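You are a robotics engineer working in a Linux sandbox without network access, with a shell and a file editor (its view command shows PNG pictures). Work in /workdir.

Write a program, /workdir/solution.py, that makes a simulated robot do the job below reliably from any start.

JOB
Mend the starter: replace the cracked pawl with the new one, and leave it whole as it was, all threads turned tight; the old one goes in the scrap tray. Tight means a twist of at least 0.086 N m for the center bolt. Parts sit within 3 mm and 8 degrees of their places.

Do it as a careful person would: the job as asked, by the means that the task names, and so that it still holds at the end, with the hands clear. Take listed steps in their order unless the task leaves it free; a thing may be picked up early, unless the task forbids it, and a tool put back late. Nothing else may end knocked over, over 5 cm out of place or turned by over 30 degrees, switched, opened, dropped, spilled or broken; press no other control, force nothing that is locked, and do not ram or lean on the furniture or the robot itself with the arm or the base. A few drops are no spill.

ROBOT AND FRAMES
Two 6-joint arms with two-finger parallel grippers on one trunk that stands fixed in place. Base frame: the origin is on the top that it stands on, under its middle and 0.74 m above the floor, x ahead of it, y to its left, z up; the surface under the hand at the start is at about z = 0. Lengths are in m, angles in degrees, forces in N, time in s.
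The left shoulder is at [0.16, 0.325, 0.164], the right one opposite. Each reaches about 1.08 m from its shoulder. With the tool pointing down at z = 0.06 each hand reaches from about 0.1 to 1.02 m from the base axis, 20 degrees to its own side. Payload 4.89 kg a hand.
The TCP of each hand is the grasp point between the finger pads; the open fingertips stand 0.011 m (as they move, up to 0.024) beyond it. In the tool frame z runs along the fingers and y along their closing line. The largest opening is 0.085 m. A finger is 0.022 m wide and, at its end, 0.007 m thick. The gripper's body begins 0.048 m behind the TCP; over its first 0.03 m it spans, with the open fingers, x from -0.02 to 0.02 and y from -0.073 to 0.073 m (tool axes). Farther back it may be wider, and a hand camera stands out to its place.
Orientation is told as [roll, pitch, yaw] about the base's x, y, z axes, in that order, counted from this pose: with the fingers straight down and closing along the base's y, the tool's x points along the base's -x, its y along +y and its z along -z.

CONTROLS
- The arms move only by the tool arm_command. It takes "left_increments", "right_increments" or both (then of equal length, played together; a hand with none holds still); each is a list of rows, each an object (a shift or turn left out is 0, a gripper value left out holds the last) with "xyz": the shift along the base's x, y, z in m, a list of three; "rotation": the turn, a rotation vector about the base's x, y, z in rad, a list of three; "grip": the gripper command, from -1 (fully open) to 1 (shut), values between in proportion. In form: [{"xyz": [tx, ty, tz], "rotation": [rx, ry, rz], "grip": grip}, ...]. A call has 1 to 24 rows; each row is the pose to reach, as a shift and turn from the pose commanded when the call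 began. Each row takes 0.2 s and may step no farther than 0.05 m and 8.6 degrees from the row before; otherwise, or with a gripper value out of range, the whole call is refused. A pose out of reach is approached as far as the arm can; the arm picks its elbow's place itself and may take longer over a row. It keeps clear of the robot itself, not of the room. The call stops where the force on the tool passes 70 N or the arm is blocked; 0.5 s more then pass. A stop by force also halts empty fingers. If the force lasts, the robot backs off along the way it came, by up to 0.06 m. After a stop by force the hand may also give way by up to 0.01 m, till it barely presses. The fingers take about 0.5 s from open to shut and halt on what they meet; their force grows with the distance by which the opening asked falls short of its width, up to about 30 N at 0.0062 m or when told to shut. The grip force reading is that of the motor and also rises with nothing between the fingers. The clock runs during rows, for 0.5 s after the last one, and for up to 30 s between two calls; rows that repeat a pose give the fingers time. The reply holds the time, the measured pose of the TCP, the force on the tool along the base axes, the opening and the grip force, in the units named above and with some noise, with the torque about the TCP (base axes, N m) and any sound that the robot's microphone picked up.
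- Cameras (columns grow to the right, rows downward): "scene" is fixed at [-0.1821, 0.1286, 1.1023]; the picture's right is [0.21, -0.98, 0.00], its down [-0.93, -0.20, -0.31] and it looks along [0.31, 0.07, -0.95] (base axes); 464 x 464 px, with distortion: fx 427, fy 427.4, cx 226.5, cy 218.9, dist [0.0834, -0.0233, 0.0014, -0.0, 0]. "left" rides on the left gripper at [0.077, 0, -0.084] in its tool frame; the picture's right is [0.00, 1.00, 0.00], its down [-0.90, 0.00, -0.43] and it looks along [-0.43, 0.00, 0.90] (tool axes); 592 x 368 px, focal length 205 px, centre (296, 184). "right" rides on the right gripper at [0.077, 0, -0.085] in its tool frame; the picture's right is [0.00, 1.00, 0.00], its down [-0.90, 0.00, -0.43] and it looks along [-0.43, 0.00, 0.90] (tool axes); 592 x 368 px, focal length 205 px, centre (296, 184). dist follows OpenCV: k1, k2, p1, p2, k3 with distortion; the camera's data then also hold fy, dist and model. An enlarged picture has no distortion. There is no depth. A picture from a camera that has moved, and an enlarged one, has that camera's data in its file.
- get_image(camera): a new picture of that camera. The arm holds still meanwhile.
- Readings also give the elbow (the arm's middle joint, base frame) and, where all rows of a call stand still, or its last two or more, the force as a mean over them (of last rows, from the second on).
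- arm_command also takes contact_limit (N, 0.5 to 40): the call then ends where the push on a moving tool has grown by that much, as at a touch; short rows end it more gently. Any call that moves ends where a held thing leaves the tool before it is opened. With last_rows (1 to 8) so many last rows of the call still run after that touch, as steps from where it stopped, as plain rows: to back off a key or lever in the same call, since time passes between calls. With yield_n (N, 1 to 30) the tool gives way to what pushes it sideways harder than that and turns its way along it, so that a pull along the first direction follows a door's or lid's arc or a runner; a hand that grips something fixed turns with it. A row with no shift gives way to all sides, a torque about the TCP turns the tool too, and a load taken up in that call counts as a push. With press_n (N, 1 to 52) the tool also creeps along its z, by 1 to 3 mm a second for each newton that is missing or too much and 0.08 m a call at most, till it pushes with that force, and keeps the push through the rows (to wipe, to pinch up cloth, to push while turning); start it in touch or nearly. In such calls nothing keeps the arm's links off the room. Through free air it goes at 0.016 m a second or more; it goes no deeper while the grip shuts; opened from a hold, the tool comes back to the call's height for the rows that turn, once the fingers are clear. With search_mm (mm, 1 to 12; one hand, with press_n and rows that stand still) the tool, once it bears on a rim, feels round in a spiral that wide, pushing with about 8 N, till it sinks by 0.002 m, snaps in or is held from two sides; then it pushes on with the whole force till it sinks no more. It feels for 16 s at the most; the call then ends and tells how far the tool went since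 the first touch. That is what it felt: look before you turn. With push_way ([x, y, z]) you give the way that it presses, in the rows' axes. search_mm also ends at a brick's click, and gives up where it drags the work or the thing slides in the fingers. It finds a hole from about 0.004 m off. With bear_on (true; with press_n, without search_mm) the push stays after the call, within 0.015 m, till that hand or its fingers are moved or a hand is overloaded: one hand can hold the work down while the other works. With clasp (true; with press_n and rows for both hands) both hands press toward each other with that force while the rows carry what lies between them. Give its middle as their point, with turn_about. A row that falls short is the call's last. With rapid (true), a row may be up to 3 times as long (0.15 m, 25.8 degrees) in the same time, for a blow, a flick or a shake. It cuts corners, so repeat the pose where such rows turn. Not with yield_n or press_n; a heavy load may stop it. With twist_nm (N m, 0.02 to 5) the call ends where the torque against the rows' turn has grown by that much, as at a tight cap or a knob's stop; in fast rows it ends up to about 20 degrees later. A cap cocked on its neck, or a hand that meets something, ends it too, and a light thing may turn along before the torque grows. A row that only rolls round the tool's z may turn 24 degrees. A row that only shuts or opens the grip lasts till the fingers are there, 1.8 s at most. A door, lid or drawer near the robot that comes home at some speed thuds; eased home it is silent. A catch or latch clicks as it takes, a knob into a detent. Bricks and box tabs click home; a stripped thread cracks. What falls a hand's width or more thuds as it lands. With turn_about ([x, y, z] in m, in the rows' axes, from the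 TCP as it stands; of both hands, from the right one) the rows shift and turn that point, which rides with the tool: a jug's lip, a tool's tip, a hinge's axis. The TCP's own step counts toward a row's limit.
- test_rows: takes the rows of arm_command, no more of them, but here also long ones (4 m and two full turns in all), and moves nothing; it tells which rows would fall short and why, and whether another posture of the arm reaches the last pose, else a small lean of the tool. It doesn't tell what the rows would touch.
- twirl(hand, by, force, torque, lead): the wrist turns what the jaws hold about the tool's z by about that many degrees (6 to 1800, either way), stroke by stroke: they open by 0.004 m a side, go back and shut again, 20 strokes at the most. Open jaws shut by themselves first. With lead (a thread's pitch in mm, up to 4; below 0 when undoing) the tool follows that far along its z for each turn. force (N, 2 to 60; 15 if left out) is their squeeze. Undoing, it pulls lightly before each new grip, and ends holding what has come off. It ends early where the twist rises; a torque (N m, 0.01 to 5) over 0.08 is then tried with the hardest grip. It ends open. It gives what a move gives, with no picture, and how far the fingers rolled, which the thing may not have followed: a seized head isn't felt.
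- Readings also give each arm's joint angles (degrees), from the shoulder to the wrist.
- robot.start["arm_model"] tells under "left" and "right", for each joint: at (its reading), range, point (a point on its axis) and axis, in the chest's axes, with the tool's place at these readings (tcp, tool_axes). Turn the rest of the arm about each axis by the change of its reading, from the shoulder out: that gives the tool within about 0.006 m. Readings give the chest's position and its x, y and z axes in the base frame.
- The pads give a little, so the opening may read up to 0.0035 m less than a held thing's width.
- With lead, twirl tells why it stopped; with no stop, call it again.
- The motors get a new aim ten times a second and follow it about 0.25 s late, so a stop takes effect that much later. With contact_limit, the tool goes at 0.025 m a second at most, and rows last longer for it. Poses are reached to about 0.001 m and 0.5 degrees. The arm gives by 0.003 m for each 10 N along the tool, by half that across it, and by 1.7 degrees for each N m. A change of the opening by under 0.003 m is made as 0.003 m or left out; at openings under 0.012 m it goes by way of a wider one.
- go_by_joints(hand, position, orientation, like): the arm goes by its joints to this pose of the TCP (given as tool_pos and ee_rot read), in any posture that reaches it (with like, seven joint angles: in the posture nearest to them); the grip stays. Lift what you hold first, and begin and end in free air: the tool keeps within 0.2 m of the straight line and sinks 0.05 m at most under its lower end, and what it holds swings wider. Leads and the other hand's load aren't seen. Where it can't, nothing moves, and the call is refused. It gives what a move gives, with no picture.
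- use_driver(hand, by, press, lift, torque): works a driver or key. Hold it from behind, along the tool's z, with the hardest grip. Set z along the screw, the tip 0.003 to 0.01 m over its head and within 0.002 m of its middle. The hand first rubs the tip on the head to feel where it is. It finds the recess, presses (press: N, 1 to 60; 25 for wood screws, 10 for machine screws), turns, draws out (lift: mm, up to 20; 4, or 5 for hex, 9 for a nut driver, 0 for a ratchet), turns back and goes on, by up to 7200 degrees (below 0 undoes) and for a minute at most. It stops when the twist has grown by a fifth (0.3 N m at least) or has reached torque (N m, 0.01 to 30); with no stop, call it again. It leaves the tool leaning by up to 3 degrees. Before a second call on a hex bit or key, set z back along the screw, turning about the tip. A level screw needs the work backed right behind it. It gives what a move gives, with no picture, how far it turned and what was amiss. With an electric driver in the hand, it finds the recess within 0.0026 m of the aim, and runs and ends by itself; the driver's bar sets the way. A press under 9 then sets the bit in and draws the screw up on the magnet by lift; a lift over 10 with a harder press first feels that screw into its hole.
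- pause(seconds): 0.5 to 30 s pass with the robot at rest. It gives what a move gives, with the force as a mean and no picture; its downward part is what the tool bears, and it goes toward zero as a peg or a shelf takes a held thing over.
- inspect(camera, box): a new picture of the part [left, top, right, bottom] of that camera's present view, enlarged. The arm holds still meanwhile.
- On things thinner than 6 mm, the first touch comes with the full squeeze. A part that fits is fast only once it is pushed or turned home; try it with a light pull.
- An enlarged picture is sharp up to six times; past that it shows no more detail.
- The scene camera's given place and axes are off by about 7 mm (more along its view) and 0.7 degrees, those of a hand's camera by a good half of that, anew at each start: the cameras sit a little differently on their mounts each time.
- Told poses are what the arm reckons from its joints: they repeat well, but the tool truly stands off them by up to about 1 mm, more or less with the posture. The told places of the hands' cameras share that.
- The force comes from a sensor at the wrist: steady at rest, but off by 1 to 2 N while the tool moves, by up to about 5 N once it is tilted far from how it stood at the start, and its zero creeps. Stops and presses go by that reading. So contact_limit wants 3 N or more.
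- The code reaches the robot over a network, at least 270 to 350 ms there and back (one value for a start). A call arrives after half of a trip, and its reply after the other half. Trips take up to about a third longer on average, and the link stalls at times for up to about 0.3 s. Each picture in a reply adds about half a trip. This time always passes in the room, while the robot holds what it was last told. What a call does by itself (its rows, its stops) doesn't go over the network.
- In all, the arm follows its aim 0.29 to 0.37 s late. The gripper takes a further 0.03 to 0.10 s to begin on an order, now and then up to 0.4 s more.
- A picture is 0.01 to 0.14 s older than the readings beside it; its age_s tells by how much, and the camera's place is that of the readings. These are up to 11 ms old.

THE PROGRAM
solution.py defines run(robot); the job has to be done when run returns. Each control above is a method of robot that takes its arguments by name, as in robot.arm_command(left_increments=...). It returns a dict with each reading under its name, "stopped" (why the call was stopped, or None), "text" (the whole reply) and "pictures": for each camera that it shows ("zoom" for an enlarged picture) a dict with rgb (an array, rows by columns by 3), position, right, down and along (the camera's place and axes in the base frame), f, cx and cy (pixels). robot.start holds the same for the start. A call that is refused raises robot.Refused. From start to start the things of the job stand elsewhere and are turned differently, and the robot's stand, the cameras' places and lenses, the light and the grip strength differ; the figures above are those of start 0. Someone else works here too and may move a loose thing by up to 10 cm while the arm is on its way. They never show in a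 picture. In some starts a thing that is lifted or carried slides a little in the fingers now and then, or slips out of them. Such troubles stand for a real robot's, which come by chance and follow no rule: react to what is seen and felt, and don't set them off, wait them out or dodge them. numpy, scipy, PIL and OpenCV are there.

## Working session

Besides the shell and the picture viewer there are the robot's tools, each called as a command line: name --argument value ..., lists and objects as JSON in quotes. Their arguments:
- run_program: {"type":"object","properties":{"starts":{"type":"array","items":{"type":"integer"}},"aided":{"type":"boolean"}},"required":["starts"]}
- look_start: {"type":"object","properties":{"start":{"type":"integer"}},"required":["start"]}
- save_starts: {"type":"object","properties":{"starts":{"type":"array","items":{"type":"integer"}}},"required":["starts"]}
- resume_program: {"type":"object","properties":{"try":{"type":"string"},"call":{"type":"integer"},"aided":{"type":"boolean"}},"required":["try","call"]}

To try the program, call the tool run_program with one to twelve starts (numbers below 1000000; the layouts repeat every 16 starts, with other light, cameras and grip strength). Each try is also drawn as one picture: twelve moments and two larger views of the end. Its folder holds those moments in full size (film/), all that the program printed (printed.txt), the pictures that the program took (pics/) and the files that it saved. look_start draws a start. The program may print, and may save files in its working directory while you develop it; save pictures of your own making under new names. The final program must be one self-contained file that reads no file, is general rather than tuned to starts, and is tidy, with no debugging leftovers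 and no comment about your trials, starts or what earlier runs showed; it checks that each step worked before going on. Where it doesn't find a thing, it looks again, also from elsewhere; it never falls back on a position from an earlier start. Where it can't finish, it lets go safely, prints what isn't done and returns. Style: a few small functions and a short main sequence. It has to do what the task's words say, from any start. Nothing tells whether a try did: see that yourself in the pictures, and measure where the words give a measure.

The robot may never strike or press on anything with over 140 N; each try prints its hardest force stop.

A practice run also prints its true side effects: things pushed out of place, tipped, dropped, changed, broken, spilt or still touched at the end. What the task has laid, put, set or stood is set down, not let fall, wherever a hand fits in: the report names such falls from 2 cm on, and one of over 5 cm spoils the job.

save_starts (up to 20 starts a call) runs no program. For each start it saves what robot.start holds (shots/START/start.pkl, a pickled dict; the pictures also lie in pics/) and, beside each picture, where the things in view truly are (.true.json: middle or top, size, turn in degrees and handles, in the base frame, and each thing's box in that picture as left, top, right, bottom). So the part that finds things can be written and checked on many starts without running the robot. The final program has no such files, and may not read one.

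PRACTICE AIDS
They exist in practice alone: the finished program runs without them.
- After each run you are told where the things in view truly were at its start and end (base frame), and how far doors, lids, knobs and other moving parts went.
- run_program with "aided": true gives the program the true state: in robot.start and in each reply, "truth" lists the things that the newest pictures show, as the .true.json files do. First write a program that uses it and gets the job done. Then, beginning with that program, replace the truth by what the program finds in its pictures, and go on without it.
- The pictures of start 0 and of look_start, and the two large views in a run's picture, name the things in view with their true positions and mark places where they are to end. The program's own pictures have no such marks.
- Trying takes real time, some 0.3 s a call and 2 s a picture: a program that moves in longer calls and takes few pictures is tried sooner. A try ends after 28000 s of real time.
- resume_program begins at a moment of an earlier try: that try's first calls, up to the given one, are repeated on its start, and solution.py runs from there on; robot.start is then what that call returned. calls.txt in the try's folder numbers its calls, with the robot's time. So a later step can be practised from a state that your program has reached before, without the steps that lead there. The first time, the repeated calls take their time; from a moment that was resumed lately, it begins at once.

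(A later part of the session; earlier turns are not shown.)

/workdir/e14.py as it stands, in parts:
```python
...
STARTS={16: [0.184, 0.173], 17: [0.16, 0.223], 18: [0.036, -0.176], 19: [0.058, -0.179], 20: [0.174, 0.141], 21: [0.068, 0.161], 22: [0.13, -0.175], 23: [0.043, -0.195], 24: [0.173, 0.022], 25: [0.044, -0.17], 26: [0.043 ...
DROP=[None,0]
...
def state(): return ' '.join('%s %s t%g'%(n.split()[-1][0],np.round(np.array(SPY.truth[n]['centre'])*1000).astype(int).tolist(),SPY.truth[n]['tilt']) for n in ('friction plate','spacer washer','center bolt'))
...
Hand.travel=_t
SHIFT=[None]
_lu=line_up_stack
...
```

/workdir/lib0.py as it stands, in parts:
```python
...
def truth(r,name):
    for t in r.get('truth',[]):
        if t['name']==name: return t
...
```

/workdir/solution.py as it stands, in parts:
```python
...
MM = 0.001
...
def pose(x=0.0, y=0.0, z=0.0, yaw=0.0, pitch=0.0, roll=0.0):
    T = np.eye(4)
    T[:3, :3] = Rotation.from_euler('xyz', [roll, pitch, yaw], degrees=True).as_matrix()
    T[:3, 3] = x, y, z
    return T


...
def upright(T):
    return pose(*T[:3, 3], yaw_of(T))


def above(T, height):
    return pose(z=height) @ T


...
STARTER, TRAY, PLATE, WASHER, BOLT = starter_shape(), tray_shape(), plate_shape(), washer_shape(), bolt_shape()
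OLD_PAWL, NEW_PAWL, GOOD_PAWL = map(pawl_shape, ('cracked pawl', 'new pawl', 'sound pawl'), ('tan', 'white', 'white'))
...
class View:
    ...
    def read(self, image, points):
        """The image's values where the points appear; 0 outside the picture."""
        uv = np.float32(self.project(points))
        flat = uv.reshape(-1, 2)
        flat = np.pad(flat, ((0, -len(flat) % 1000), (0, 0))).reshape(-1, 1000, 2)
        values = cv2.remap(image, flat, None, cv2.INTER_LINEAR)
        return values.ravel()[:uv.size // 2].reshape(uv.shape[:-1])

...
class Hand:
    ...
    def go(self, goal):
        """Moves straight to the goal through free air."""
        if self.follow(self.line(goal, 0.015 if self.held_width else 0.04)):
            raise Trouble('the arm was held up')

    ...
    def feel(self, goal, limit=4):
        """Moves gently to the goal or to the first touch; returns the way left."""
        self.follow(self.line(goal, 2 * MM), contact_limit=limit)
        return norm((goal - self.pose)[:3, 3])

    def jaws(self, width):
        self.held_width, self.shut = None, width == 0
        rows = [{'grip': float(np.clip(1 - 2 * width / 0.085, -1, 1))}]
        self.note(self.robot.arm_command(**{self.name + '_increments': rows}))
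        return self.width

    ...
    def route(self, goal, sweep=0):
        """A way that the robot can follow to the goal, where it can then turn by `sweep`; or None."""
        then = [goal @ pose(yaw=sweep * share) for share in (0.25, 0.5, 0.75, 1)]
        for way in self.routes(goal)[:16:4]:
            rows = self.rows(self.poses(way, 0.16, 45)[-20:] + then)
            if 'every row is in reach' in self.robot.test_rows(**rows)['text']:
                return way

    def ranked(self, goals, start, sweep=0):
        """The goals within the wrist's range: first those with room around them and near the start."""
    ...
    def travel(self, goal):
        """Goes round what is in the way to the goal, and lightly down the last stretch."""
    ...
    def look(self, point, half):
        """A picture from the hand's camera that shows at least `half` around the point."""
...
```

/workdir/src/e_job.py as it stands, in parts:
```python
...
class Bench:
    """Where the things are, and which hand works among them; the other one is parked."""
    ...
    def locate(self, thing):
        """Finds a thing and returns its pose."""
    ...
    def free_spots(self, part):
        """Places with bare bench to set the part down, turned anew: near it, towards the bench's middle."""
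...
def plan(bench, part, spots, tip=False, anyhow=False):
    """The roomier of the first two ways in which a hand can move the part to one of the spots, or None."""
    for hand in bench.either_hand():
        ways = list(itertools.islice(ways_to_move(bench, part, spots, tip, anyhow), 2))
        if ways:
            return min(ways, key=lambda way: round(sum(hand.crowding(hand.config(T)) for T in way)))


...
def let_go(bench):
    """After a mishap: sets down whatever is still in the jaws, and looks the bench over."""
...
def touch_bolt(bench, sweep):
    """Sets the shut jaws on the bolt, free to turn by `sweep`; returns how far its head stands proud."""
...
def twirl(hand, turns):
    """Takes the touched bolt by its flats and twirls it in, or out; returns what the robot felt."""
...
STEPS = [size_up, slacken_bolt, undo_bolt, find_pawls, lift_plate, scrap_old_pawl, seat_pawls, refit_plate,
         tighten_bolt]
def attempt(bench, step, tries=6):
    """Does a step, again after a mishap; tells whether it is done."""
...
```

```bash
cd /workdir; cat src/b_shapes.py; cat mk.sh lg.sh; sed -n 1,60p src/a_geo.py
```

```text
# ---------------------------------------------------------------- the things (outlines in mm)

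def starter_shape():
    lines = [disc(65, 29.6), disc(60.2, 26), disc(9.9, 38), disc(5.5, 54)]
    solids = [prism(circle(70), 0, 26), prism(circle(10), 26, 38), prism(circle(5.5), 38, 54),
              prism(box(-10, 10, 68, 98), 0, 22), prism(box(-40, 40, 98, 117), 0, 22)]
    for angle in (-90, 30, 150):
        ear = circle(76.9, 1, start=angle)[0]
        solids += [prism(circle(9, 8, ear), 0, 29)]
        lines += [disc(3.3, 29.6, ear), at(circle(9.25, 8, ear, angle - 70, 140), 29.6),
                  at(circle(70.9, 30, (0, 0), angle + 13, 94), 29.6)]
    return Shape('starter', lines, solids)


def pawl_shape(name, tint):
    """Its x runs from the pivot hole to the tip of the toe, and its origin is in the middle."""
    toe = np.array([(5.05, -2.17), (16.8, -2.3), (22.1, -0.7), (22.25, 0), (19.5, 5), (7.2, 9.7)])
    heel = np.vstack([toe[-1], circle(7.05, 10, (-15.2, 0), 101.6, 180), toe[0]])
    lines = [prism([corner], -6, 6) for corner in toe[[2, 4, 5]]]
    for z in (-6, 6):
        lines += [loop(np.vstack([heel[1:], toe[1:]]), z), disc(3.1, z, (-15.2, 0))]
    faces = [pose(z=0.006), pose(z=0.006, roll=180), pose(z=0.0088, roll=-90) @ pose(yaw=-6.7),
             pose(z=0.0048, roll=90) @ pose(yaw=-8.5)]
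    return Shape(name, lines, [prism(heel, -6, 6), prism(toe, -6, 6)], 1.5 * MM,
                 rests=turned(faces, 8), width=0.0445, grips=turned([pose(z=0.0244, yaw=90)], 180),
                 tint=tint, core=at([(-6, 0), (0, 2), (6, 2), (11, 2), (15, 1)], 0))


def tray_shape():
    rim = np.vstack([circle(10, 4, (55 * x, 40 * y), start, 90)
                     for x, y, start in [(1, 1, 0), (-1, 1, 90), (-1, -1, 180), (1, -1, 270)]])
    walls = [prism(side * wall, 0, 30) for side in (-1, 1)
             for wall in (box(62, 65, -45, 45), box(-60, 60, 47, 50))]
    return Shape('scrap tray', [loop(rim, 30), loop(rim - 3 * np.sign(rim), 30)],
                 [prism(rim, 0, 4)] + walls, 5 * MM, rests=turned([pose()], 4))


def plate_shape():
    lines = [disc(29, 2), disc(22.15, 2.8), disc(14.95, 3.1), disc(15, 11.4)]
    return Shape('friction plate', lines, [prism(circle(29), 0, 2), prism(circle(14.9), 2, 11.4)],
                 rests=[pose(), pose(z=0.012)] + turned([pose(z=0.007, roll=15)], 40),
                 width=0.03, grips=turned([pose(z=0.0285)], 30))


def washer_shape():
    lines = [disc(10.5, -3.3), disc(10.5, 3.1), disc(6.3, 3.75)]
    return Shape('spacer washer', lines, [prism(circle(10.4), -3.75, 3.1)], MM,
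                 rests=[pose(z=0.00375)] + turned([pose(z=0.0105, roll=roll) for roll in (40, 65, 90)], 20),
                 width=0.021, grips=turned([pose(z=0.0262)], 30), tint='grey', core=at(circle(8.4, 8), 0))


def bolt_shape():
    """Its origin is in the middle of the flange, which is where the jaws take it."""
    head = circle(7.3, 6)
    lines = [loop(head, 8.8), disc(9, -0.5), disc(8.7, 0.7), disc(2.6, -19.2)]
    lines += [prism([corner], 1.5, 8.5) for corner in head] + [prism([(x, 0)], -18.5, -1.5) for x in (-2.7, 2.7)]
    solids = [prism(circle(8.7), -0.7, 0.7), prism(head, 0.7, 8.8), prism(circle(2.5), -19.2, -0.7)]
    lying, on_end = [pose(z=0.009, roll=roll) for roll in (80, 105)], [pose(z=0.009, roll=180), pose(z=0.0192)]
    return Shape('center bolt', lines, solids, MM, rests=turned(lying, 10) + turned(on_end, 140),
                 width=0.018, grips=turned([pose(z=0.027)], 30),
                 tint='grey', core=np.vstack([at(circle(1, 2), z) for z in (-4, -8, -12, -16)]))


STARTER, TRAY, PLATE, WASHER, BOLT = starter_shape(), tray_shape(), plate_shape(), washer_shape(), bolt_shape()
OLD_PAWL, NEW_PAWL, GOOD_PAWL = map(pawl_shape, ('cracked pawl', 'new pawl', 'sound pawl'), ('tan', 'white', 'white'))
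LEAFLET = Shape('leaflet', [], [np.vstack([at(box(-210, 210, 0, 193), 0), at(box(-210, 210, 130, 140), 265)])])

# Where the parts sit in the starter's frame.
PAWL_SEAT = pose(-0.009, -0.025, 0.026, -11.1) @ pose(0.0152)
PLATE_SEAT = pose(z=0.038)
ON_PLATE = {WASHER: pose(z=0.01575), BOLT: pose(z=0.0202)}
BOLT_TOP = 0.067


def finger_reach(width):
    """How far the fingertips stand beyond the TCP."""
    return np.interp(width, [0, 0.013, 0.03, 0.045, 0.06, 0.073, 0.085],
                     [0.024, 0.0243, 0.0235, 0.0218, 0.0189, 0.0152, 0.0107])


def fingers_shape(width):
    lines, solids = [], [prism(box(-20, 20, -40, 40), 48, 78)]
    tip = -finger_reach(width) / MM
    for side in (-1, 1):
        face, seam, back, link, knuckle = side * (width / MM / 2 + np.array([0.05, 1.57, 6.65, 16, 35]))
        lines += [MM * np.array(line) + (0, 0, tip * MM) for line in (
            [(-11, seam, 3.1), (-11, back, 3.1), (-11, back, 37), (-11, seam, 37), (-11, seam, 3.1)],
            [(-7, face, -0.4), (7, face, -0.4)], [(11, face, 5), (11, face, 36.9), (11, seam, 36.9)])]
        solids += [prism(box(-11, 11, face, back), tip + 3.1, tip + 36.9),
                   prism(box(-9, 9, face, back), tip, tip + 3.1),
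                   prism(box(-7.5, 7.5, back, link), tip + 10, 48),
                   prism(box(-19, 19, back, knuckle), tip + 42, 60)]
    return Shape('fingers', lines, solids, 1 * MM)


# What each thing looks like from afar: (colour, points at which it shows that colour).
PRINTS = np.vstack([circle(38, 8, (-25, 68)), circle(26, 6, (130, 72))]) * MM
BORDER = np.array([(x, 7) for x in range(-195, 196, 39)]
                  + [(x, y) for x in (65, 195) for y in (40, 80, 120)]) * MM
LOOKS = {
    STARTER: [('red', at(circle(67), 28)), ('grey', at(circle(48, 12), 26))],
    TRAY: [('yellow', at(np.vstack([circle(20, 6), circle(45, 12)]), 15)),
           ('wood', at(circle(105, 12), 0))],
    NEW_PAWL: [('white', at(np.vstack([[(0, 0)], circle(4, 4)]), 8)), ('wood', at(circle(36, 16), 0))],
    LEAFLET: [('white', BORDER @ [(1, 0, 0), (0, 0.45, 0.89)]),
              ('ink', PRINTS @ [(1, 0, 0), (0, 0.45, 0.89)]),
              ('wood', at([(x, -14) for x in range(-195, 196, 39)], 0))],
}


cd /workdir; cat src/a_geo.py src/b_shapes.py src/c_vision.py src/d_hand.py "$@" > solution.py; python -c "import ast;ast.parse(open('solution.py').read())"
# usage: lg.sh run from_time to_time
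awk -v a=$2 -v b=${3:-99999} '{t=$2+0} t>=a && t<=b' /workdir/runs/$1/log.txt | grep -v -e 'force on the tool changed' | sed 's/best_fit //; s/friction //; s/, / /g; s/ *$//' | cut -c1-${4:-170}
"""Replaces the cracked pawl of a recoil starter.

Poses are 4 x 4 matrices in the base frame. A hand's frame stands upright at the TCP: y is the
closing line, the fingers point along -z and the camera rides on the -x side.
"""
import contextlib
import functools
import itertools

import cv2
import numpy as np
from numpy.linalg import inv, norm
from scipy.spatial import ConvexHull
from scipy.spatial.transform import Rotation

MM = 0.001
LEAN = 40           # tilted by more degrees than this, a part has tumbled


class Trouble(Exception):
    """A step did not work out."""


class Stuck(Trouble):
    """A part does not come free."""


# ---------------------------------------------------------------- geometry

def pose(x=0.0, y=0.0, z=0.0, yaw=0.0, pitch=0.0, roll=0.0):
    T = np.eye(4)
    T[:3, :3] = Rotation.from_euler('xyz', [roll, pitch, yaw], degrees=True).as_matrix()
    T[:3, 3] = x, y, z
    return T


def apply(T, points):
    return points @ T[:3, :3].T + T[:3, 3]


def yaw_of(T):
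    return np.degrees(np.arctan2(T[1, 0], T[0, 0]))


def wrap(angle, period=360):
    return (angle + period / 2) % period - period / 2


def apart(A, B):
    return norm(A[:2, 3] - B[:2, 3])


def tilt_of(T):
    return np.degrees(np.arccos(np.clip(T[2, 2], -1, 1)))


def upright(T):
    return pose(*T[:3, 3], yaw_of(T))
```

```bash
cd /workdir; sed -n 60,141p src/a_geo.py; cat src/c_vision.py; ls runs | tail -30
```

```text
def above(T, height):
    return pose(z=height) @ T


def turned(poses, step):
    """The poses, each turned about the origin's z in steps all the way round."""
    return [pose(yaw=yaw) @ T for T in poses for yaw in range(0, 360, step)]


def circle(radius, n=24, centre=(0, 0), start=0, span=360):
    angles = np.radians(start + np.linspace(0, span, n, endpoint=span < 360))
    return centre + radius * np.c_[np.cos(angles), np.sin(angles)]


def box(x0, x1, y0, y1):
    return np.array([(x0, y0), (x1, y0), (x1, y1), (x0, y1)], float)


def at(outline, z):
    """A flat outline at height z, from mm to m."""
    return np.c_[outline, np.full(len(outline), z)] * MM


def loop(outline, z):
    return at(np.vstack([outline, outline[:1]]), z)


def prism(outline, bottom, top):
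    return np.vstack([at(outline, bottom), at(outline, top)])


def disc(radius, z, centre=(0, 0)):
    """A circle as a chain of chords whose middles lie on it."""
    n = int(12 + 1.2 * radius)
    return loop(circle(radius / np.cos(np.pi / n), n, centre), z)


class Shape:
    """A thing as the edges that show in pictures and the convex solids that it is made of.

    rests: the poses in which it can lie at the origin; grips: the hand's poses to take it, from its foot;
    tint: its colour, which shows from any side at the points of its core.
    """

    def __init__(self, name, lines, solids, spacing=2 * MM, rests=(), width=None, grips=(), tint=None, core=None):
        self.name, self.rests, self.width, self.grips = name, rests, width, grips
        self.tint, self.core = tint, core
        points, ways = [], []
        for a, b in itertools.chain(*(zip(line, line[1:]) for line in lines)):
            n = max(1, int(norm(b - a) / spacing))
            points += [a + (b - a) * (i + 0.5) / n for i in range(n)]
            ways += [(b - a) / norm(b - a)] * n
        self.points, self.ways = np.array(points), np.array(ways)
        self.corners = np.vstack(solids)
        self.radius = norm(solids[0][:, :2], axis=1).max()
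        self.solids = [np.unique(ConvexHull(s).equations.round(6), axis=0) for s in solids]

    def foot(self, T):
        """The frame beneath the shape when it lies at T: upright, unless the shape merely leans."""
        if 5 < tilt_of(T) < LEAN:
            return T @ pose(z=self.corners[:, 2].min())
        return pose(*T[:2, 3], apply(T, self.corners)[:, 2].min(), yaw_of(T))

    def hides(self, T, points, eye):
        """Which of the points the shape, standing at T, hides from the eye."""
        points, eye = apply(inv(T), points), apply(inv(T), eye)
        hidden = np.zeros(len(points), bool)
        for planes in self.solids:
            height = points @ planes[:, :3].T + planes[:, 3] + 0.15 * MM
            climb = (eye - points) @ planes[:, :3].T + 1e-12
            enter = np.where(climb < 0, -height / climb, 0).max(1, initial=0)
            leave = np.where(climb > 0, -height / climb, 1).min(1, initial=1)
            hidden |= enter < leave
        return hidden

    def distance(self, T, points):
        """About how far outside the shape the points lie."""
        points = apply(inv(T), points)
        return np.min([(points @ s[:, :3].T + s[:, 3]).max(-1) for s in self.solids], 0)


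# ---------------------------------------------------------------- seeing

def ramp(x, zero, one):
    return np.clip((x - zero) / (one - zero), 0, 1)


class View:
    """A picture with its camera. `screens` lists the (shape, pose) that stand in the way."""

    def __init__(self, picture, camera=None, screens=()):
        self.rgb, self.camera, self.screens = np.float32(picture['rgb']), camera, list(screens)
        if camera is None:
            axes = np.transpose([picture[key] for key in ('right', 'down', 'along')])
            self.camera = pose(*picture['position'])
            self.camera[:3, :3] = Rotation.from_matrix(axes).as_matrix()
        self.eye, self.focus = self.camera[:3, 3], picture['f']
        lens = [(picture['f'], 0, picture['cx'] - 0.5),
                (0, picture.get('fy', picture['f']), picture['cy'] - 0.5), (0, 0, 1)]
        self.matrix = np.float32(lens @ inv(self.camera)[:3])

    def project(self, points):
        q = apply(self.matrix, points)
        return q[..., :2] / np.maximum(q[..., 2:], 1e-3)

    def scale(self, point):
        """Pixels to the metre at the point."""
        return self.focus / norm(point - self.eye)

    def shows(self, points):
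        uv = self.project(points)
        return ((uv > 2) & (uv < np.array(self.rgb.shape[1::-1]) - 3)).all(-1)

    def read(self, image, points):
        """The image's values where the points appear; 0 outside the picture."""
        uv = np.float32(self.project(points))
        flat = uv.reshape(-1, 2)
        flat = np.pad(flat, ((0, -len(flat) % 1000), (0, 0))).reshape(-1, 1000, 2)
        values = cv2.remap(image, flat, None, cv2.INTER_LINEAR)
        return values.ravel()[:uv.size // 2].reshape(uv.shape[:-1])

    def edges(self, shape, T, others=()):
        """The shape's edge points that show when it stands at T, and their normals in the picture."""
        points = apply(T, shape.points)
        keep = self.shows(points)
        for screen, place in [(shape, T), *self.screens, *others]:
            keep &= ~screen.hides(place, points, self.eye)
        points, ways = points[keep], shape.ways[keep] @ T[:3, :3].T
        along = self.project(points + ways * MM) - self.project(points)
        return points, along[:, ::-1] * (1, -1) / (norm(along, axis=1, keepdims=True) + 1e-9)

    def colours(self):
        """Maps from 0 to 1 of the colours that matter, judged against that of the bench."""
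        bench = grid((0.1, 0, 0), 0.2, 0.008)
        u, v = self.project(bench[self.shows(bench)]).astype(int).T
        wood = np.median(self.rgb[v, u][self.rgb[v, u, 0] > 1.3 * self.rgb[v, u, 2] + 40], 0)
        r, g, b = np.log((self.rgb + 8) / (wood + 8)).transpose(2, 0, 1)
        red, rough = ramp(r - g, 0.2, 0.5), cv2.morphologyEx(g, cv2.MORPH_GRADIENT, np.ones((3, 3)))
        wood = (ramp(abs(r - g), 0.2, 0.1) * ramp(abs(g - b), 0.35, 0.2) * ramp(abs(r - b), 0.4, 0.25)
                * ramp(g, -0.9, -0.6))
        return {'red': red, 'yellow': ramp(g - b, 0.25, 0.5), 'ink': np.maximum(red, ramp(g, -0.3, -0.6)),
                'grey': ramp(b - r, 0.1, 0.3) * ramp(g, 0.1, -0.1),
                'white': ramp(b - r, 0.2, 0.45) * ramp(g, -0.15, 0.1),
                'wood': wood, 'bare': wood * ramp(rough, 0.35, 0.2)}

    def tints(self):
        """Maps from 0 to 1 of the parts' colours in a close view."""
        r, _, b = self.rgb.transpose(2, 0, 1)
        grey = ramp(np.log((r + 8) / (b + 8)), 0.48, 0.3)
        return {'grey': grey, 'tan': 1 - grey, 'white': grey * ramp(b / np.median(r + 1), 0.55, 0.75)}

    def suits(self, shape, T, shifts):
        """From 0 to 1, how well the colour suits a part at T, for each shift. Steel counts only once tumbled."""
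        if shape.tint is None or shape.tint == 'grey' and tilt_of(T) < LEAN:
            return 1
        return ramp(self.read(self.tints[shape.tint], shifts[:, None] + apply(T, shape.core)).mean(1), 0, 0.55)

    def share(self, colour, places, points):
        """For each place, the share of the points about it that show the colour."""
        return self.read(self.colours[colour], places[:, None] + np.float32(points)).mean(1)


def grid(centre, half, step):
    offsets = np.arange(-half, half + step / 2, step)
    return np.float32([(x, y, 0) for x in offsets for y in offsets] + np.array(centre))


def spot(views, shape):
    """The pose on the bench at which the pictures' colours best match the thing's looks."""
    step, turn = (0.012, 4) if shape is LEAFLET else (0.004, 360)
    places, found = grid((0.1, 0, 0), 0.42, step), []
    for T in turned([pose()], turn):
        total = 0
        for view in views:
            score = np.prod([view.share(colour, places, apply(T, points)) for colour, points in LOOKS[shape]], 0)
            size = 1 + 2 * int(0.016 / step)
            total += score + cv2.dilate(score.reshape(-1, round(len(score) ** 0.5)), np.ones((size, size))).ravel()
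        found.append((total.max(), pose(*places[total.argmax()]) @ T))
    return max(found, key=lambda item: item[0])[1]


def nearest_edges(view, points, normals, reach):
    """For each point, how many pixels along its normal the picture has an edge, and how clear it is."""
    steps = np.arange(-np.ceil(reach) - 1.5, np.ceil(reach) + 2, 0.5)
    uv = np.float32(view.project(points)[:, None] + normals[:, None] * steps[:, None])
    profile = cv2.remap(cv2.GaussianBlur(view.rgb, (0, 0), 0.7), uv, None, cv2.INTER_CUBIC,
                        borderMode=cv2.BORDER_REPLICATE)
    slope = norm(np.diff(np.sqrt(np.maximum(profile, 0) + 5), axis=1), axis=2) * 2
    left, mid, right = slope[:, :-2], slope[:, 1:-1], slope[:, 2:]
    offsets = steps[1:-2] + 0.25 + 0.25 * (left - right) / np.minimum(left - 2 * mid + right, -1e-6)
    clear = np.clip((mid - 0.1) / 0.3, 0, 1) * (mid >= np.maximum(left, right))
    pick = np.arange(len(mid)), (clear * np.sqrt(mid) * np.exp(-(offsets / reach) ** 2)).argmax(1)
    return np.clip(offsets[pick], -99, 99), clear[pick]


def fit(views, shape, T, slack, others=()):
    """Moves the shape from T until its edges lie on the pictures': (share of edges that do, pose).

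    slack: how far off T may be in x, y, z, yaw, pitch and roll.
    """
    frame = upright(T)
    slack, x, start = np.array(slack, float), np.zeros(6), inv(frame) @ T
    scale = views[-1].scale(T[:3, 3])
    for reach in np.geomspace(np.clip(1.5 * slack[0] * scale, 3, 25), 2, 10):
        stiffness, pull, hits = np.eye(6), -x, []
        for view in views:
            points, normals = view.edges(shape, T, others)
            if len(points) < 12:
                continue
            offsets, clear = nearest_edges(view, points, normals, reach)
            local, uv = apply(inv(frame @ pose(*x * slack)), points), view.project(points)
            slopes = np.transpose([((view.project(apply(frame @ pose(*(x + d) * slack), local)) - uv)
                                    * normals).sum(1) * 10 for d in np.eye(6) / 10])
            weighted = slopes.T * clear / (1 + (2 * offsets / reach) ** 2) * 400 / reach ** 2 / len(points)
            stiffness, pull = stiffness + weighted @ slopes, pull + weighted @ offsets
            clear *= view.suits(shape, T, np.zeros((1, 3)))
            hits += list(clear * (abs(offsets) < 1 + 0.15 * MM * scale * len(views)))
        x += np.linalg.solve(stiffness, pull)
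        T = frame @ pose(*x * slack) @ start
    return sum(hits) / (len(hits) + 5 * len(views) - 4), T


def best_fit(views, shape, poses, slack, others=()):
    """The best fit from any of the poses; the first one is preferred."""
    fits = [fit(views, shape, T, slack, others) for T in poses]
    return fits[np.argmax([score - 0.02 * (i > 0) for i, (score, _) in enumerate(fits)])]


def search(view, shape, rests, places, step, others=()):
    """The likeliest poses of the shape: each of the rests at the best of the places, `step` apart."""
    centre = np.median(places, 0)
    smooth = cv2.GaussianBlur(np.sqrt(view.rgb + 5), (0, 0), 1)
    dx, dy = (cv2.Sobel(smooth, -1, *order, scale=1 / 8) for order in ((1, 0), (0, 1)))
    whole, maps = np.hypot(norm(dx, axis=2), norm(dy, axis=2)) + 1e-6, []
    size = 1 + 2 * int(step * view.scale(centre) / 2)
    for c, s in circle(1, 16)[:8]:
        across = norm(c * dx + s * dy, axis=2)
        clear = np.clip((across - 0.08) / 0.25, 0, 1) * (across / whole) ** 8
        maps.append(cv2.blur(cv2.dilate(np.float32(clear), np.ones((size, size))), (size, size)))
    found = []
    for rest in rests:
        points, normals = view.edges(shape, pose(*centre) @ rest, others)
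        some = slice(None, None, 1 + len(points) // 70)
        points, bins = np.float32(points[some] - centre), np.arctan2(*normals[some].T[::-1]) * 8 / np.pi
        score = np.zeros(len(places))
        for k in set(np.int32(bins.round() % 8)):
            score += view.read(maps[k], places[:, None] + points[bins.round() % 8 == k]).sum(1)
        score *= view.suits(shape, rest, places)
        found.append((score.max() / max(len(points), 12), pose(*places[score.argmax()]) @ rest))
    return [T for _, T in sorted(found, key=lambda item: -item[0])]


034_start44
034_start45
034_start47
034_start55
034_start7
034_start8
035_start64
035_start65
035_start66
035_start67
035_start68
035_start69
035_start70
035_start72
035_start74
035_start76
035_start78
035_start79
036_start16
036_start17
036_start18
036_start19
036_start20
036_start21
036_start22
036_start23
036_start24
036_start25
036_start26
036_start27
```

```bash
cd /workdir; python - <<'E'
s=open('e14.py').read()
s=s[:s.index('SHIFT=[None]')]
s+='''
def lay_bolt(b,pawl,r,pitch):
    b.locate(PLATE); way=plan(b,PLATE,b.free_spots(PLATE)); h=b.hand
    h.jaws(0.03); h.travel(above(way[0],0.035)); h.feel(above(way[0],0.019)); h.jaws(0); h.feel(above(way[0],0.06),12)
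    S=b.places[STARTER]@b.seats[pawl]
    ends=[S@pose(0,-r*MM,0,yaw)@pose(-0.010 if pitch else 0,0,0.003)@pose(z=0.0465) for yaw in (0,180)]
    end=next(T for T in h.ranked(ends,h.pose) if h.route(above(T,0.05)) is not None)
    h.travel(above(end,0.05)); end=end@pose(z=-0.0465)@pose(pitch=pitch)@pose(z=0.0465)
    h.go(above(end,0.04)); h.feel(end); h.jaws(0.022); h.robot.pause(seconds=1); h.go(above(end,0.04)); h.go(upright(h.pose)); h.look(h.pose[:3,3],1); print('laid t%.0f'%SPY.last['clock'],state())
    let_go(b)
def part_undo(b):
    touch_bolt(b,180); twirl(b.hand,-TURNS[0]); print('partial',state())
TURNS=[2]
def exp(robot):
    c=SPY.truth['recoil starter']['centre']; k=min(STARTS,key=lambda k:np.hypot(c[0]-STARTS[k][0],c[1]-STARTS[k][1]))
    DROP[:]={23:(0.09,0),24:(0.11,1)}.get(k,(None,0))
    b=Bench(robot); TURNS[0]=2 if k==16 else 3.3
    for s in STEPS:
        if s is STEPS[2] and k in (16,17): s=part_undo
        if s is STEPS[7] and k in (18,19): lay_bolt(b,NEW_PAWL if k%2 else GOOD_PAWL,18,0)
        if s is STEPS[7] and k in (20,21,22,25): lay_bolt(b,NEW_PAWL if k%2 else GOOD_PAWL,{20:15,21:16,22:17,25:18}[k],18)
        if not attempt(b,s): print('FAILED',s.__name__); break
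        if k in (16,17) and s is STEPS[4] or k<26 and s is STEPS[7]: break
    b.hand.look(b.hand.pose[:3,3],1); print(state())
'''
open('e15.py','w').write(s)
E
sh mk.sh src/e_job.py; awk 'length>120' solution.py; python -m pyflakes solution.py 2>&1 | head; sh mk.sh src/e_job.py src/dbg.py e15.py; tail -42 solution.py | head -20
```

```text
python3.13: No module named pyflakes
CAP=2300
STARTS={16: [0.184, 0.173], 17: [0.16, 0.223], 18: [0.036, -0.176], 19: [0.058, -0.179], 20: [0.174, 0.141], 21: [0.068, 0.161], 22: [0.13, -0.175], 23: [0.043, -0.195], 24: [0.173, 0.022], 25: [0.044, -0.17], 26: [0.043, 0.2], 27: [0.011, -0.174]}
DROP=[None,0]
_travel=Hand.travel
def state(): return ' '.join('%s %s t%g'%(n.split()[-1][0],np.round(np.array(SPY.truth[n]['centre'])*1000).astype(int).tolist(),SPY.truth[n]['tilt']) for n in ('friction plate','spacer washer','center bolt'))
def _t(h,goal):
    if DROP[0] is not None and h.held_width and abs(h.held_width-0.03)<0.002:
        S=h.places[STARTER]
        if (apart(goal,S)<0.02)==DROP[1]:
            f,DROP[0]=DROP[0],None
            way=h.route(goal); ps=h.poses(way[:-1],0.025,7.5)
            i=min(range(len(ps)),key=lambda i:abs(apart(ps[i],S)-f)+(ps[i][2,3]<0.075))
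            h.follow(ps[:i+1]); d=1000*apart(h.pose,S)
            h.jaws(0.036); h.robot.pause(seconds=1); h.jaws(0); h.look(h.pose[:3,3],1)
            print('drop%d %.0f t%.0f'%(DROP[1],d,SPY.last['clock']),state())
            raise Trouble('DROP')
    return _travel(h,goal)
Hand.travel=_t

def lay_bolt(b,pawl,r,pitch):
```

run_program --starts '[16,17,18,19,20,21,22,23,24,25,26,27]' --aided true

```text
start 16: the program ran to its end; ended at 445 s after 203 calls; force stops 0; side effects: none; picture: runs/037_start16/film.png
truly, at the start (base frame, m): recoil starter middle [0.184, 0.173, 0.027], turned -90.0 degrees; new pawl middle [0.146, 0.001, 0.006], turned 19.0 degrees; starter pawl middle [0.193, 0.179, 0.032], turned 90.0 degrees; friction plate middle [0.168, 0.173, 0.044], turned -90.0 degrees; spacer washer middle [0.168, 0.173, 0.054], turned -90.0 degrees; center bolt middle [0.168, 0.173, 0.053], turned -90.0 degrees; cracked pawl middle [0.142, 0.167, 0.032], turned -90.0 degrees; scrap top [0.051, -0.122, 0.004], turned 2.0 degrees; recoil starter leaflet middle [0.499, 0.115, 0.133], turned -81.0 degrees
truly, at the end (base frame, m): recoil starter middle [0.182, 0.173, 0.027], turned -88.0 degrees; new pawl middle [0.146, 0.001, 0.006], turned 19.0 degrees; starter pawl middle [0.191, 0.179, 0.032], turned 92.0 degrees; friction plate middle [0.281, 0.075, 0.006], turned -43.0 degrees; spacer washer middle [0.281, 0.075, 0.015], turned -45.0 degrees; center bolt middle [0.281, 0.075, 0.015], turned 37.0 degrees; cracked pawl middle [0.14, 0.166, 0.032], turned -88.0 degrees; scrap top [0.051, -0.122, 0.004], turned 2.0 degrees; recoil starter leaflet middle [0.499, 0.115, 0.133], turned -81.0 degrees; scrap tray middle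 [0.051, -0.122, 0.015], turned 2.0 degrees
part_undo: partial p [167, 173, 44] t0 w [167
lift_plate: the friction plate does not come u
p [281, 75, 6] t0 w [281, 75, 15] t0 b [281, 75, 15] t0
end 444.1 cpu 16

start 17: the program ran to its end; ended at 515 s after 253 calls; force stops 0; side effects: none; picture: runs/037_start17/film.png
truly, at the start (base frame, m): recoil starter middle [0.16, 0.223, 0.027], turned -66.0 degrees; new pawl middle [-0.001, -0.098, 0.006], turned 67.0 degrees; starter pawl middle [0.166, 0.232, 0.032], turned 114.0 degrees; friction plate middle [0.145, 0.216, 0.044], turned -66.0 degrees; center bolt middle [0.145, 0.216, 0.053], turned -66.0 degrees; cracked pawl middle [0.124, 0.201, 0.032], turned -66.0 degrees; scrap top [0.135, -0.22, 0.004], turned -90.0 degrees; recoil starter leaflet middle [0.451, 0.035, 0.133], turned -83.0 degrees
truly, at the end (base frame, m): recoil starter middle [0.159, 0.224, 0.027], turned -65.0 degrees; new pawl middle [-0.001, -0.098, 0.006], turned 67.0 degrees; starter pawl middle [0.165, 0.233, 0.032], turned 115.0 degrees; friction plate middle [0.205, 0.09, 0.006], turned -110.0 degrees; spacer washer middle [0.206, 0.09, 0.015], turned -110.0 degrees; center bolt middle [0.205, 0.09, 0.015], turned -66.0 degrees; cracked pawl middle [0.123, 0.201, 0.032], turned -65.0 degrees; recoil starter leaflet middle [0.451, 0.035, 0.133], turned -83.0 degrees; scrap tray middle [0.135, -0.22, 0.015], turned -90.0 degrees
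part_undo: partial p [145, 216, 44] t0 w [145
lift_plate: the friction plate does not come u|the friction plate does not come u
p [205, 90, 6] t0 w [206, 90, 15] t0 b [205, 90, 15] t0
end 514.6 cpu 19

start 18: the program ran to its end; ended at 1221 s after 724 calls; force stops 0; side effects: none; picture: runs/037_start18/film.png
truly, at the start (base frame, m): recoil starter middle [0.036, -0.176, 0.027], turned 99.0 degrees; new pawl middle [0.134, 0.11, 0.006], turned -21.0 degrees; starter pawl middle [0.028, -0.183, 0.032], turned -81.0 degrees; friction plate middle [0.052, -0.173, 0.044], turned 99.0 degrees; spacer washer middle [0.052, -0.173, 0.054], turned 99.0 degrees; center bolt middle [0.052, -0.173, 0.053], turned 99.0 degrees; cracked pawl middle [0.077, -0.164, 0.032], turned 99.0 degrees; scrap top [0.015, 0.22, 0.004], turned 90.0 degrees
truly, at the end (base frame, m): recoil starter middle [0.037, -0.175, 0.027], turned 100.0 degrees; new pawl middle [0.078, -0.162, 0.032], turned 101.0 degrees; starter pawl middle [0.029, -0.182, 0.032], turned -80.0 degrees; friction plate middle [0.053, -0.173, 0.044], turned 34.0 degrees; spacer washer middle [0.053, -0.172, 0.054], turned 37.0 degrees; center bolt middle [0.053, -0.172, 0.059], turned 167.0 degrees; cracked pawl middle [0.014, 0.193, 0.01], turned 162.0 degrees; scrap top [0.015, 0.22, 0.004], turned 90.0 degrees; recoil starter leaflet middle [-0.262, -0.135, 0.133], turned 87.0 degrees; scrap tray middle [0.015, 0.22, 0.015], turned 90.0 degrees
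laid t654 p [190, -90, 6] t0 w [190, -90, 15] t0 b [9, -183, 40] t0
p [53, -173, 44] t0 w [53, -172, 54] t0 b [53, -172, 59] t0
end 1220.4 cpu 98

start 19: the program ran to its end; ended at 2303 s after 1349 calls; force stops 1, the hardest at 70 N; side effects: none; picture: runs/037_start19/film.png
truly, at the start (base frame, m): recoil starter middle [0.058, -0.179, 0.027], turned 91.0 degrees; new pawl middle [0.116, -0.036, 0.006], turned 61.0 degrees; starter pawl middle [0.049, -0.185, 0.032], turned -89.0 degrees; friction plate middle [0.074, -0.179, 0.044], turned 91.0 degrees; spacer washer middle [0.074, -0.179, 0.054], turned 91.0 degrees; center bolt middle [0.074, -0.179, 0.053], turned 91.0 degrees; cracked pawl middle [0.1, -0.173, 0.032], turned 91.0 degrees; scrap top [0.015, 0.17, 0.004], turned 90.0 degrees
truly, at the end (base frame, m): recoil starter middle [0.058, -0.179, 0.027], turned 92.0 degrees; new pawl middle [0.1, -0.171, 0.032], turned 93.0 degrees; starter pawl middle [0.049, -0.185, 0.032], turned -87.0 degrees; friction plate middle [0.202, -0.116, 0.006], turned 53.0 degrees; spacer washer middle [0.213, -0.155, 0.004], turned 61.0 degrees; center bolt middle [0.205, -0.115, 0.013], turned -163.0 degrees; scrap tray middle [0.015, 0.17, 0.015], turned 90.0 degrees; recoil starter leaflet middle [-0.18, -0.23, 0.133], turned 88.0 degrees
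laid t600 p [205, -120, 6] t0 w [205, -120, 15] t0 b [121, -173, 40] t0
CRASH        ~~~~~~~~~~~~~~~~~~~~^^^^^^^^
  File "solution.py", line 1241, in g
    if s.last['clock']>CAP: raise RuntimeError('CAP')
                            ^^^^^^^^^^^^^^^^^^^^^^^^^
RuntimeError: CAP

end 2302.5 cpu 315

start 20: the program ran to its end; ended at 2089 s after 1516 calls; force stops 0; side effects: none; picture: runs/037_start20/film.png
truly, at the start (base frame, m): recoil starter middle [0.174, 0.141, 0.027], turned -108.0 degrees; new pawl middle [0.106, -0.059, 0.006], turned -10.0 degrees; starter pawl middle [0.185, 0.143, 0.032], turned 72.0 degrees; friction plate middle [0.159, 0.146, 0.044], turned -108.0 degrees; spacer washer middle [0.159, 0.146, 0.054], turned -108.0 degrees; center bolt middle [0.159, 0.146, 0.053], turned -108.0 degrees; cracked pawl middle [0.132, 0.148, 0.032], turned -108.0 degrees; scrap top [0.135, -0.22, 0.004], turned -90.0 degrees; electrical tape roll middle [0.529, -0.03, 0.57], turned -87.0 degrees; recoil starter leaflet middle [0.445, 0.171, 0.133], turned -89.0 degrees
truly, at the end (base frame, m): recoil starter middle [0.174, 0.14, 0.027], turned -106.0 degrees; new pawl middle [0.131, 0.147, 0.032], turned -107.0 degrees; starter pawl middle [0.147, -0.015, 0.006], turned -91.0 degrees; friction plate middle [0.233, 0.015, 0.006], turned -152.0 degrees; spacer washer middle [0.233, 0.015, 0.015], turned -151.0 degrees; center bolt middle [0.205, 0.131, 0.033], turned -23.0 degrees; cracked pawl middle [0.136, -0.196, 0.01], turned -139.0 degrees; scrap top [0.135, -0.22, 0.004], turned -90.0 degrees; recoil starter leaflet middle [0.445, 0.171, 0.133], turned -89.0 degrees; electrical tape roll middle [0.529, -0.03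, 0.57], turned -87.0 degrees; scrap tray middle [0.135, -0.22, 0.015], turned -90.0 degrees
laid t656 p [236, 15, 6] t0 w [236, 15, 15] t0 b [205, 131, 33] t69
refit_plate: there was no room to take the cent|the center bolt is not in the jaws|there was no room to take the cent|the center bolt is not in the jaws|the center bolt is not in the jaws|the center bolt is not in the jaws
FAILED refit_plate
p [233, 15, 6] t0 w [233, 15, 15] t0 b [205, 131, 33] t69
end 2088.4 cpu 112

start 21: the program ran to its end; ended at 1731 s after 1097 calls; force stops 0; side effects: none; picture: runs/037_start21/film.png
truly, at the start (base frame, m): recoil starter middle [0.068, 0.161, 0.027], turned -104.0 degrees; new pawl middle [0.02, -0.143, 0.006], turned 173.0 degrees; starter pawl middle [0.078, 0.164, 0.032], turned 76.0 degrees; friction plate middle [0.052, 0.165, 0.044], turned -104.0 degrees; center bolt middle [0.052, 0.165, 0.053], turned -104.0 degrees; cracked pawl middle [0.025, 0.165, 0.032], turned -104.0 degrees; scrap top [0.135, -0.22, 0.004], turned -90.0 degrees; recoil starter leaflet middle [0.395, 0.01, 0.133], turned -107.0 degrees; scrap tray middle [0.135, -0.22, 0.015], turned -90.0 degrees
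truly, at the end (base frame, m): recoil starter middle [0.066, 0.16, 0.027], turned -103.0 degrees; new pawl middle [0.024, 0.164, 0.032], turned -102.0 degrees; starter pawl middle [0.077, 0.164, 0.032], turned 78.0 degrees; friction plate middle [0.223, 0.088, 0.006], turned -147.0 degrees; spacer washer middle [0.223, 0.088, 0.015], turned -145.0 degrees; center bolt middle [0.01, 0.182, 0.036], turned -2.0 degrees; cracked pawl middle [0.136, -0.196, 0.01], turned -139.0 degrees; scrap top [0.135, -0.22, 0.004], turned -90.0 degrees; recoil starter leaflet middle [0.395, 0.01, 0.133], turned -107.0 degrees; scrap tray middle [0.135, -0.22, 0.015], turned -90.0 degrees
laid t630 p [221, 90, 6] t0 w [221, 90, 15] t0 b [10, 182, 36] t105
refit_plate: there was no room to take the cent|there was no room to take the cent|there was no room to take the cent|there was no room to take the cent|there was no room to take the cent|there was no room to take the cent
FAILED refit_plate
p [223, 88, 6] t0 w [223, 88, 15] t0 b [10, 182, 36] t105
end 1730.7 cpu 111

start 22: the program ran to its end; ended at 1354 s after 914 calls; force stops 0; side effects: none; picture: runs/037_start22/film.png
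truly, at the start (base frame, m): recoil starter middle [0.13, -0.175, 0.027], turned 102.0 degrees; new pawl middle [0.09, -0.043, 0.006], turned -98.0 degrees; starter pawl middle [0.122, -0.183, 0.032], turned -78.0 degrees; friction plate middle [0.146, -0.172, 0.044], turned 102.0 degrees; spacer washer middle [0.146, -0.172, 0.054], turned 102.0 degrees; center bolt middle [0.146, -0.172, 0.053], turned 102.0 degrees; cracked pawl middle [0.17, -0.161, 0.032], turned 102.0 degrees; scrap top [0.015, 0.17, 0.004], turned 90.0 degrees
truly, at the end (base frame, m): recoil starter middle [0.13, -0.175, 0.027], turned 102.0 degrees; new pawl middle [0.17, -0.16, 0.032], turned 102.0 degrees; starter pawl middle [0.168, -0.008, 0.006], turned 152.0 degrees; friction plate middle [0.233, -0.075, 0.006], turned 63.0 degrees; spacer washer middle [0.233, -0.075, 0.015], turned 64.0 degrees; center bolt middle [0.108, -0.189, 0.036], turned 153.0 degrees; cracked pawl middle [0.013, 0.146, 0.01], turned 42.0 degrees; scrap top [0.015, 0.17, 0.004], turned 90.0 degrees; recoil starter leaflet middle [-0.163, -0.125, 0.133], turned 91.0 degrees; scrap tray middle [0.015, 0.17, 0.015], turned 90.0 degrees
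seat_pawls: the new pawl does not go down.
laid t825 p [235, -75, 6] t0 w [235, -75, 15] t0 b [109, -192, 36] t105
refit_plate: a part slipped out of the fingers.|the center bolt is not in the jaws|there is no way for the arm.|there is no way for the arm.|there is no way for the arm.|there is no way for the arm.
FAILED refit_plate
p [233, -75, 6] t0 w [233, -75, 15] t0 b [108, -189, 36] t104
end 1353.6 cpu 86

start 23: the program ran to its end; ended at 986 s after 529 calls; force stops 0; side effects: none; picture: runs/037_start23/film.png
truly, at the start (base frame, m): recoil starter middle [0.043, -0.195, 0.027], turned 137.0 degrees; new pawl middle [0.242, -0.12, 0.006], turned -92.0 degrees; friction plate middle [0.054, -0.183, 0.044], turned 137.0 degrees; spacer washer middle [0.054, -0.183, 0.054], turned 137.0 degrees; center bolt middle [0.054, -0.183, 0.053], turned 137.0 degrees; cracked pawl middle [0.068, -0.16, 0.032], turned 137.0 degrees; scrap top [0.015, 0.17, 0.004], turned 90.0 degrees
truly, at the end (base frame, m): recoil starter middle [0.043, -0.194, 0.027], turned 138.0 degrees; new pawl middle [0.067, -0.159, 0.032], turned 139.0 degrees; starter pawl middle [0.041, -0.205, 0.032], turned -42.0 degrees; friction plate middle [0.054, -0.182, 0.044], turned 124.0 degrees; spacer washer middle [0.054, -0.182, 0.054], turned 110.0 degrees; center bolt middle [0.054, -0.182, 0.059], turned -128.0 degrees; cracked pawl middle [0.014, 0.147, 0.01], turned 42.0 degrees; scrap top [0.015, 0.17, 0.004], turned 90.0 degrees; recoil starter leaflet middle [-0.265, -0.219, 0.133], turned 81.0 degrees; scrap tray middle [0.015, 0.17, 0.015], turned 90.0 degrees
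lift_plate: drop0 71 t388 p [115, -145, 36] t0|DROP.
seat_pawls: a part slipped out of the fingers.
p [54, -182, 44] t0 w [54, -182, 54] t0 b [54, -182, 59] t0
end 985.4 cpu 53

start 24: the program ran to its end; ended at 913 s after 503 calls; force stops 0; side effects: none; picture: runs/037_start24/film.png
truly, at the start (base frame, m): recoil starter middle [0.173, 0.022, 0.027], turned -84.0 degrees; new pawl middle [0.136, -0.173, 0.006], turned -123.0 degrees; starter pawl middle [0.182, 0.029, 0.032], turned 96.0 degrees; friction plate middle [0.157, 0.021, 0.044], turned -84.0 degrees; spacer washer middle [0.157, 0.021, 0.054], turned -84.0 degrees; center bolt middle [0.157, 0.021, 0.053], turned -84.0 degrees; cracked pawl middle [0.132, 0.013, 0.032], turned -84.0 degrees; scrap top [0.009, -0.192, 0.004], turned -89.0 degrees; recoil starter leaflet middle [0.432, 0.106, 0.133], turned -88.0 degrees
truly, at the end (base frame, m): recoil starter middle [0.173, 0.022, 0.027], turned -83.0 degrees; new pawl middle [0.132, 0.011, 0.032], turned -83.0 degrees; starter pawl middle [0.182, 0.029, 0.032], turned 97.0 degrees; friction plate middle [0.157, 0.02, 0.044], turned 40.0 degrees; spacer washer middle [0.157, 0.021, 0.054], turned 39.0 degrees; center bolt middle [0.157, 0.02, 0.059], turned -172.0 degrees; cracked pawl middle [0.01, -0.168, 0.01], turned -137.0 degrees; scrap top [0.009, -0.192, 0.004], turned -89.0 degrees; scrap tray middle [0.009, -0.192, 0.015], turned -89.0 degrees; recoil starter leaflet middle [0.432, 0.106, 0.133], turned -88.0 degrees
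refit_plate: drop1 65 t630 p [150, 85, 36] t0 w|DROP.
p [157, 20, 44] t0 w [157, 21, 54] t0 b [157, 20, 59] t0
end 912.3 cpu 49

start 25: the program ran to its end; ended at 1943 s after 1126 calls; force stops 0; side effects: none; picture: runs/037_start25/film.png
truly, at the start (base frame, m): recoil starter middle [0.044, -0.17, 0.027], turned 109.0 degrees; new pawl middle [0.111, -0.017, 0.006], turned 89.0 degrees; starter pawl middle [0.037, -0.179, 0.032], turned -71.0 degrees; friction plate middle [0.059, -0.165, 0.044], turned 109.0 degrees; spacer washer middle [0.059, -0.165, 0.054], turned 109.0 degrees; center bolt middle [0.059, -0.165, 0.053], turned 109.0 degrees; cracked pawl middle [0.082, -0.151, 0.032], turned 109.0 degrees; scrap top [0.015, 0.17, 0.004], turned 90.0 degrees
truly, at the end (base frame, m): recoil starter middle [0.043, -0.17, 0.027], turned 110.0 degrees; new pawl middle [0.19, -0.062, 0.006], turned 156.0 degrees; starter pawl middle [0.036, -0.178, 0.032], turned -70.0 degrees; friction plate middle [0.206, -0.148, 0.006], turned 156.0 degrees; spacer washer middle [0.206, -0.148, 0.015], turned 158.0 degrees; center bolt middle [0.107, -0.153, 0.036], turned 3.0 degrees; cracked pawl middle [0.013, 0.147, 0.01], turned 42.0 degrees; scrap top [0.015, 0.17, 0.004], turned 90.0 degrees; scrap tray middle [0.015, 0.17, 0.015], turned 90.0 degrees
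seat_pawls: the new pawl is not where it was.
laid t734 p [205, -151, 6] t0 w [205, -151, 15] t0 b [107, -153, 36] t105
refit_plate: there was no room to take the cent|something is in the way.|something is in the way.|something is in the way.|something is in the way.|something is in the way.
FAILED refit_plate
p [206, -148, 6] t0 w [206, -148, 15] t0 b [107, -153, 36] t105
end 1942.3 cpu 104

start 26: the program ran to its end; ended at 1126 s after 510 calls; force stops 0; side effects: none; picture: runs/037_start26/film.png
truly, at the start (base frame, m): recoil starter middle [0.043, 0.2, 0.027], turned -88.0 degrees; new pawl middle [-0.122, 0.089, 0.006], turned 129.0 degrees; friction plate middle [0.026, 0.2, 0.044], turned -88.0 degrees; spacer washer middle [0.026, 0.2, 0.054], turned -88.0 degrees; center bolt middle [0.026, 0.2, 0.053], turned -88.0 degrees; cracked pawl middle [0.001, 0.193, 0.032], turned -88.0 degrees; scrap top [0.035, -0.17, 0.004], turned -90.0 degrees; recoil starter leaflet middle [0.319, 0.152, 0.133], turned -108.0 degrees; rust loosener spray can middle [0.429, 0.38, 0.661], turned -97.0 degrees; scrap tray middle [0.035, -0.17, 0.015], turned -90.0 degrees; silicone spray can middle [0.429, 0.52, 0.661], turned -86.0 degrees
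truly, at the end (base frame, m): recoil starter middle [0.038, 0.205, 0.027], turned -92.0 degrees; new pawl middle [-0.004, 0.201, 0.032], turned -92.0 degrees; starter pawl middle [0.048, 0.21, 0.032], turned 87.0 degrees; friction plate middle [0.022, 0.205, 0.044], turned -137.0 degrees; spacer washer middle [0.022, 0.206, 0.054], turned -138.0 degrees; center bolt middle [0.022, 0.206, 0.053], turned -78.0 degrees; cracked pawl middle [0.036, -0.144, 0.01], turned -18.0 degrees; scrap top [0.035, -0.17, 0.004], turned -90.0 degrees; recoil starter leaflet middle [0.32, 0.151, 0.133], turned -108.0 degrees; scrap tray middle [0.035, -0.17, 0.015], turned -90.0 degrees
tighten_bolt: the arm was held up.
p [22, 205, 44] t0 w [22, 206, 54] t0 b [22, 206, 53] t0
end 1125.5 cpu 35

start 27: the program ran to its end; ended at 837 s after 390 calls; force stops 0; side effects: none; picture: runs/037_start27/film.png
truly, at the start (base frame, m): recoil starter middle [0.011, -0.174, 0.027], turned 95.0 degrees; new pawl middle [0.204, 0.099, 0.006], turned -71.0 degrees; starter pawl middle [0.002, -0.18, 0.032], turned -85.0 degrees; friction plate middle [0.027, -0.172, 0.044], turned 95.0 degrees; spacer washer middle [0.027, -0.172, 0.054], turned 95.0 degrees; center bolt middle [0.027, -0.172, 0.053], turned 95.0 degrees; cracked pawl middle [0.052, -0.164, 0.032], turned 95.0 degrees; scrap top [0.015, 0.17, 0.004], turned 90.0 degrees
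truly, at the end (base frame, m): recoil starter middle [0.011, -0.174, 0.027], turned 97.0 degrees; new pawl middle [0.052, -0.163, 0.032], turned 97.0 degrees; starter pawl middle [0.002, -0.181, 0.032], turned -83.0 degrees; friction plate middle [0.027, -0.172, 0.044], turned 28.0 degrees; spacer washer middle [0.027, -0.173, 0.054], turned 27.0 degrees; center bolt middle [0.027, -0.172, 0.053], turned 140.0 degrees; recoil starter leaflet middle [-0.287, -0.178, 0.133], turned 94.0 degrees; scrap tray middle [0.015, 0.17, 0.015], turned 90.0 degrees
p [27, -172, 44] t0 w [27, -173, 54] t0 b [27, -172, 53] t0
end 836.9 cpu 33
```

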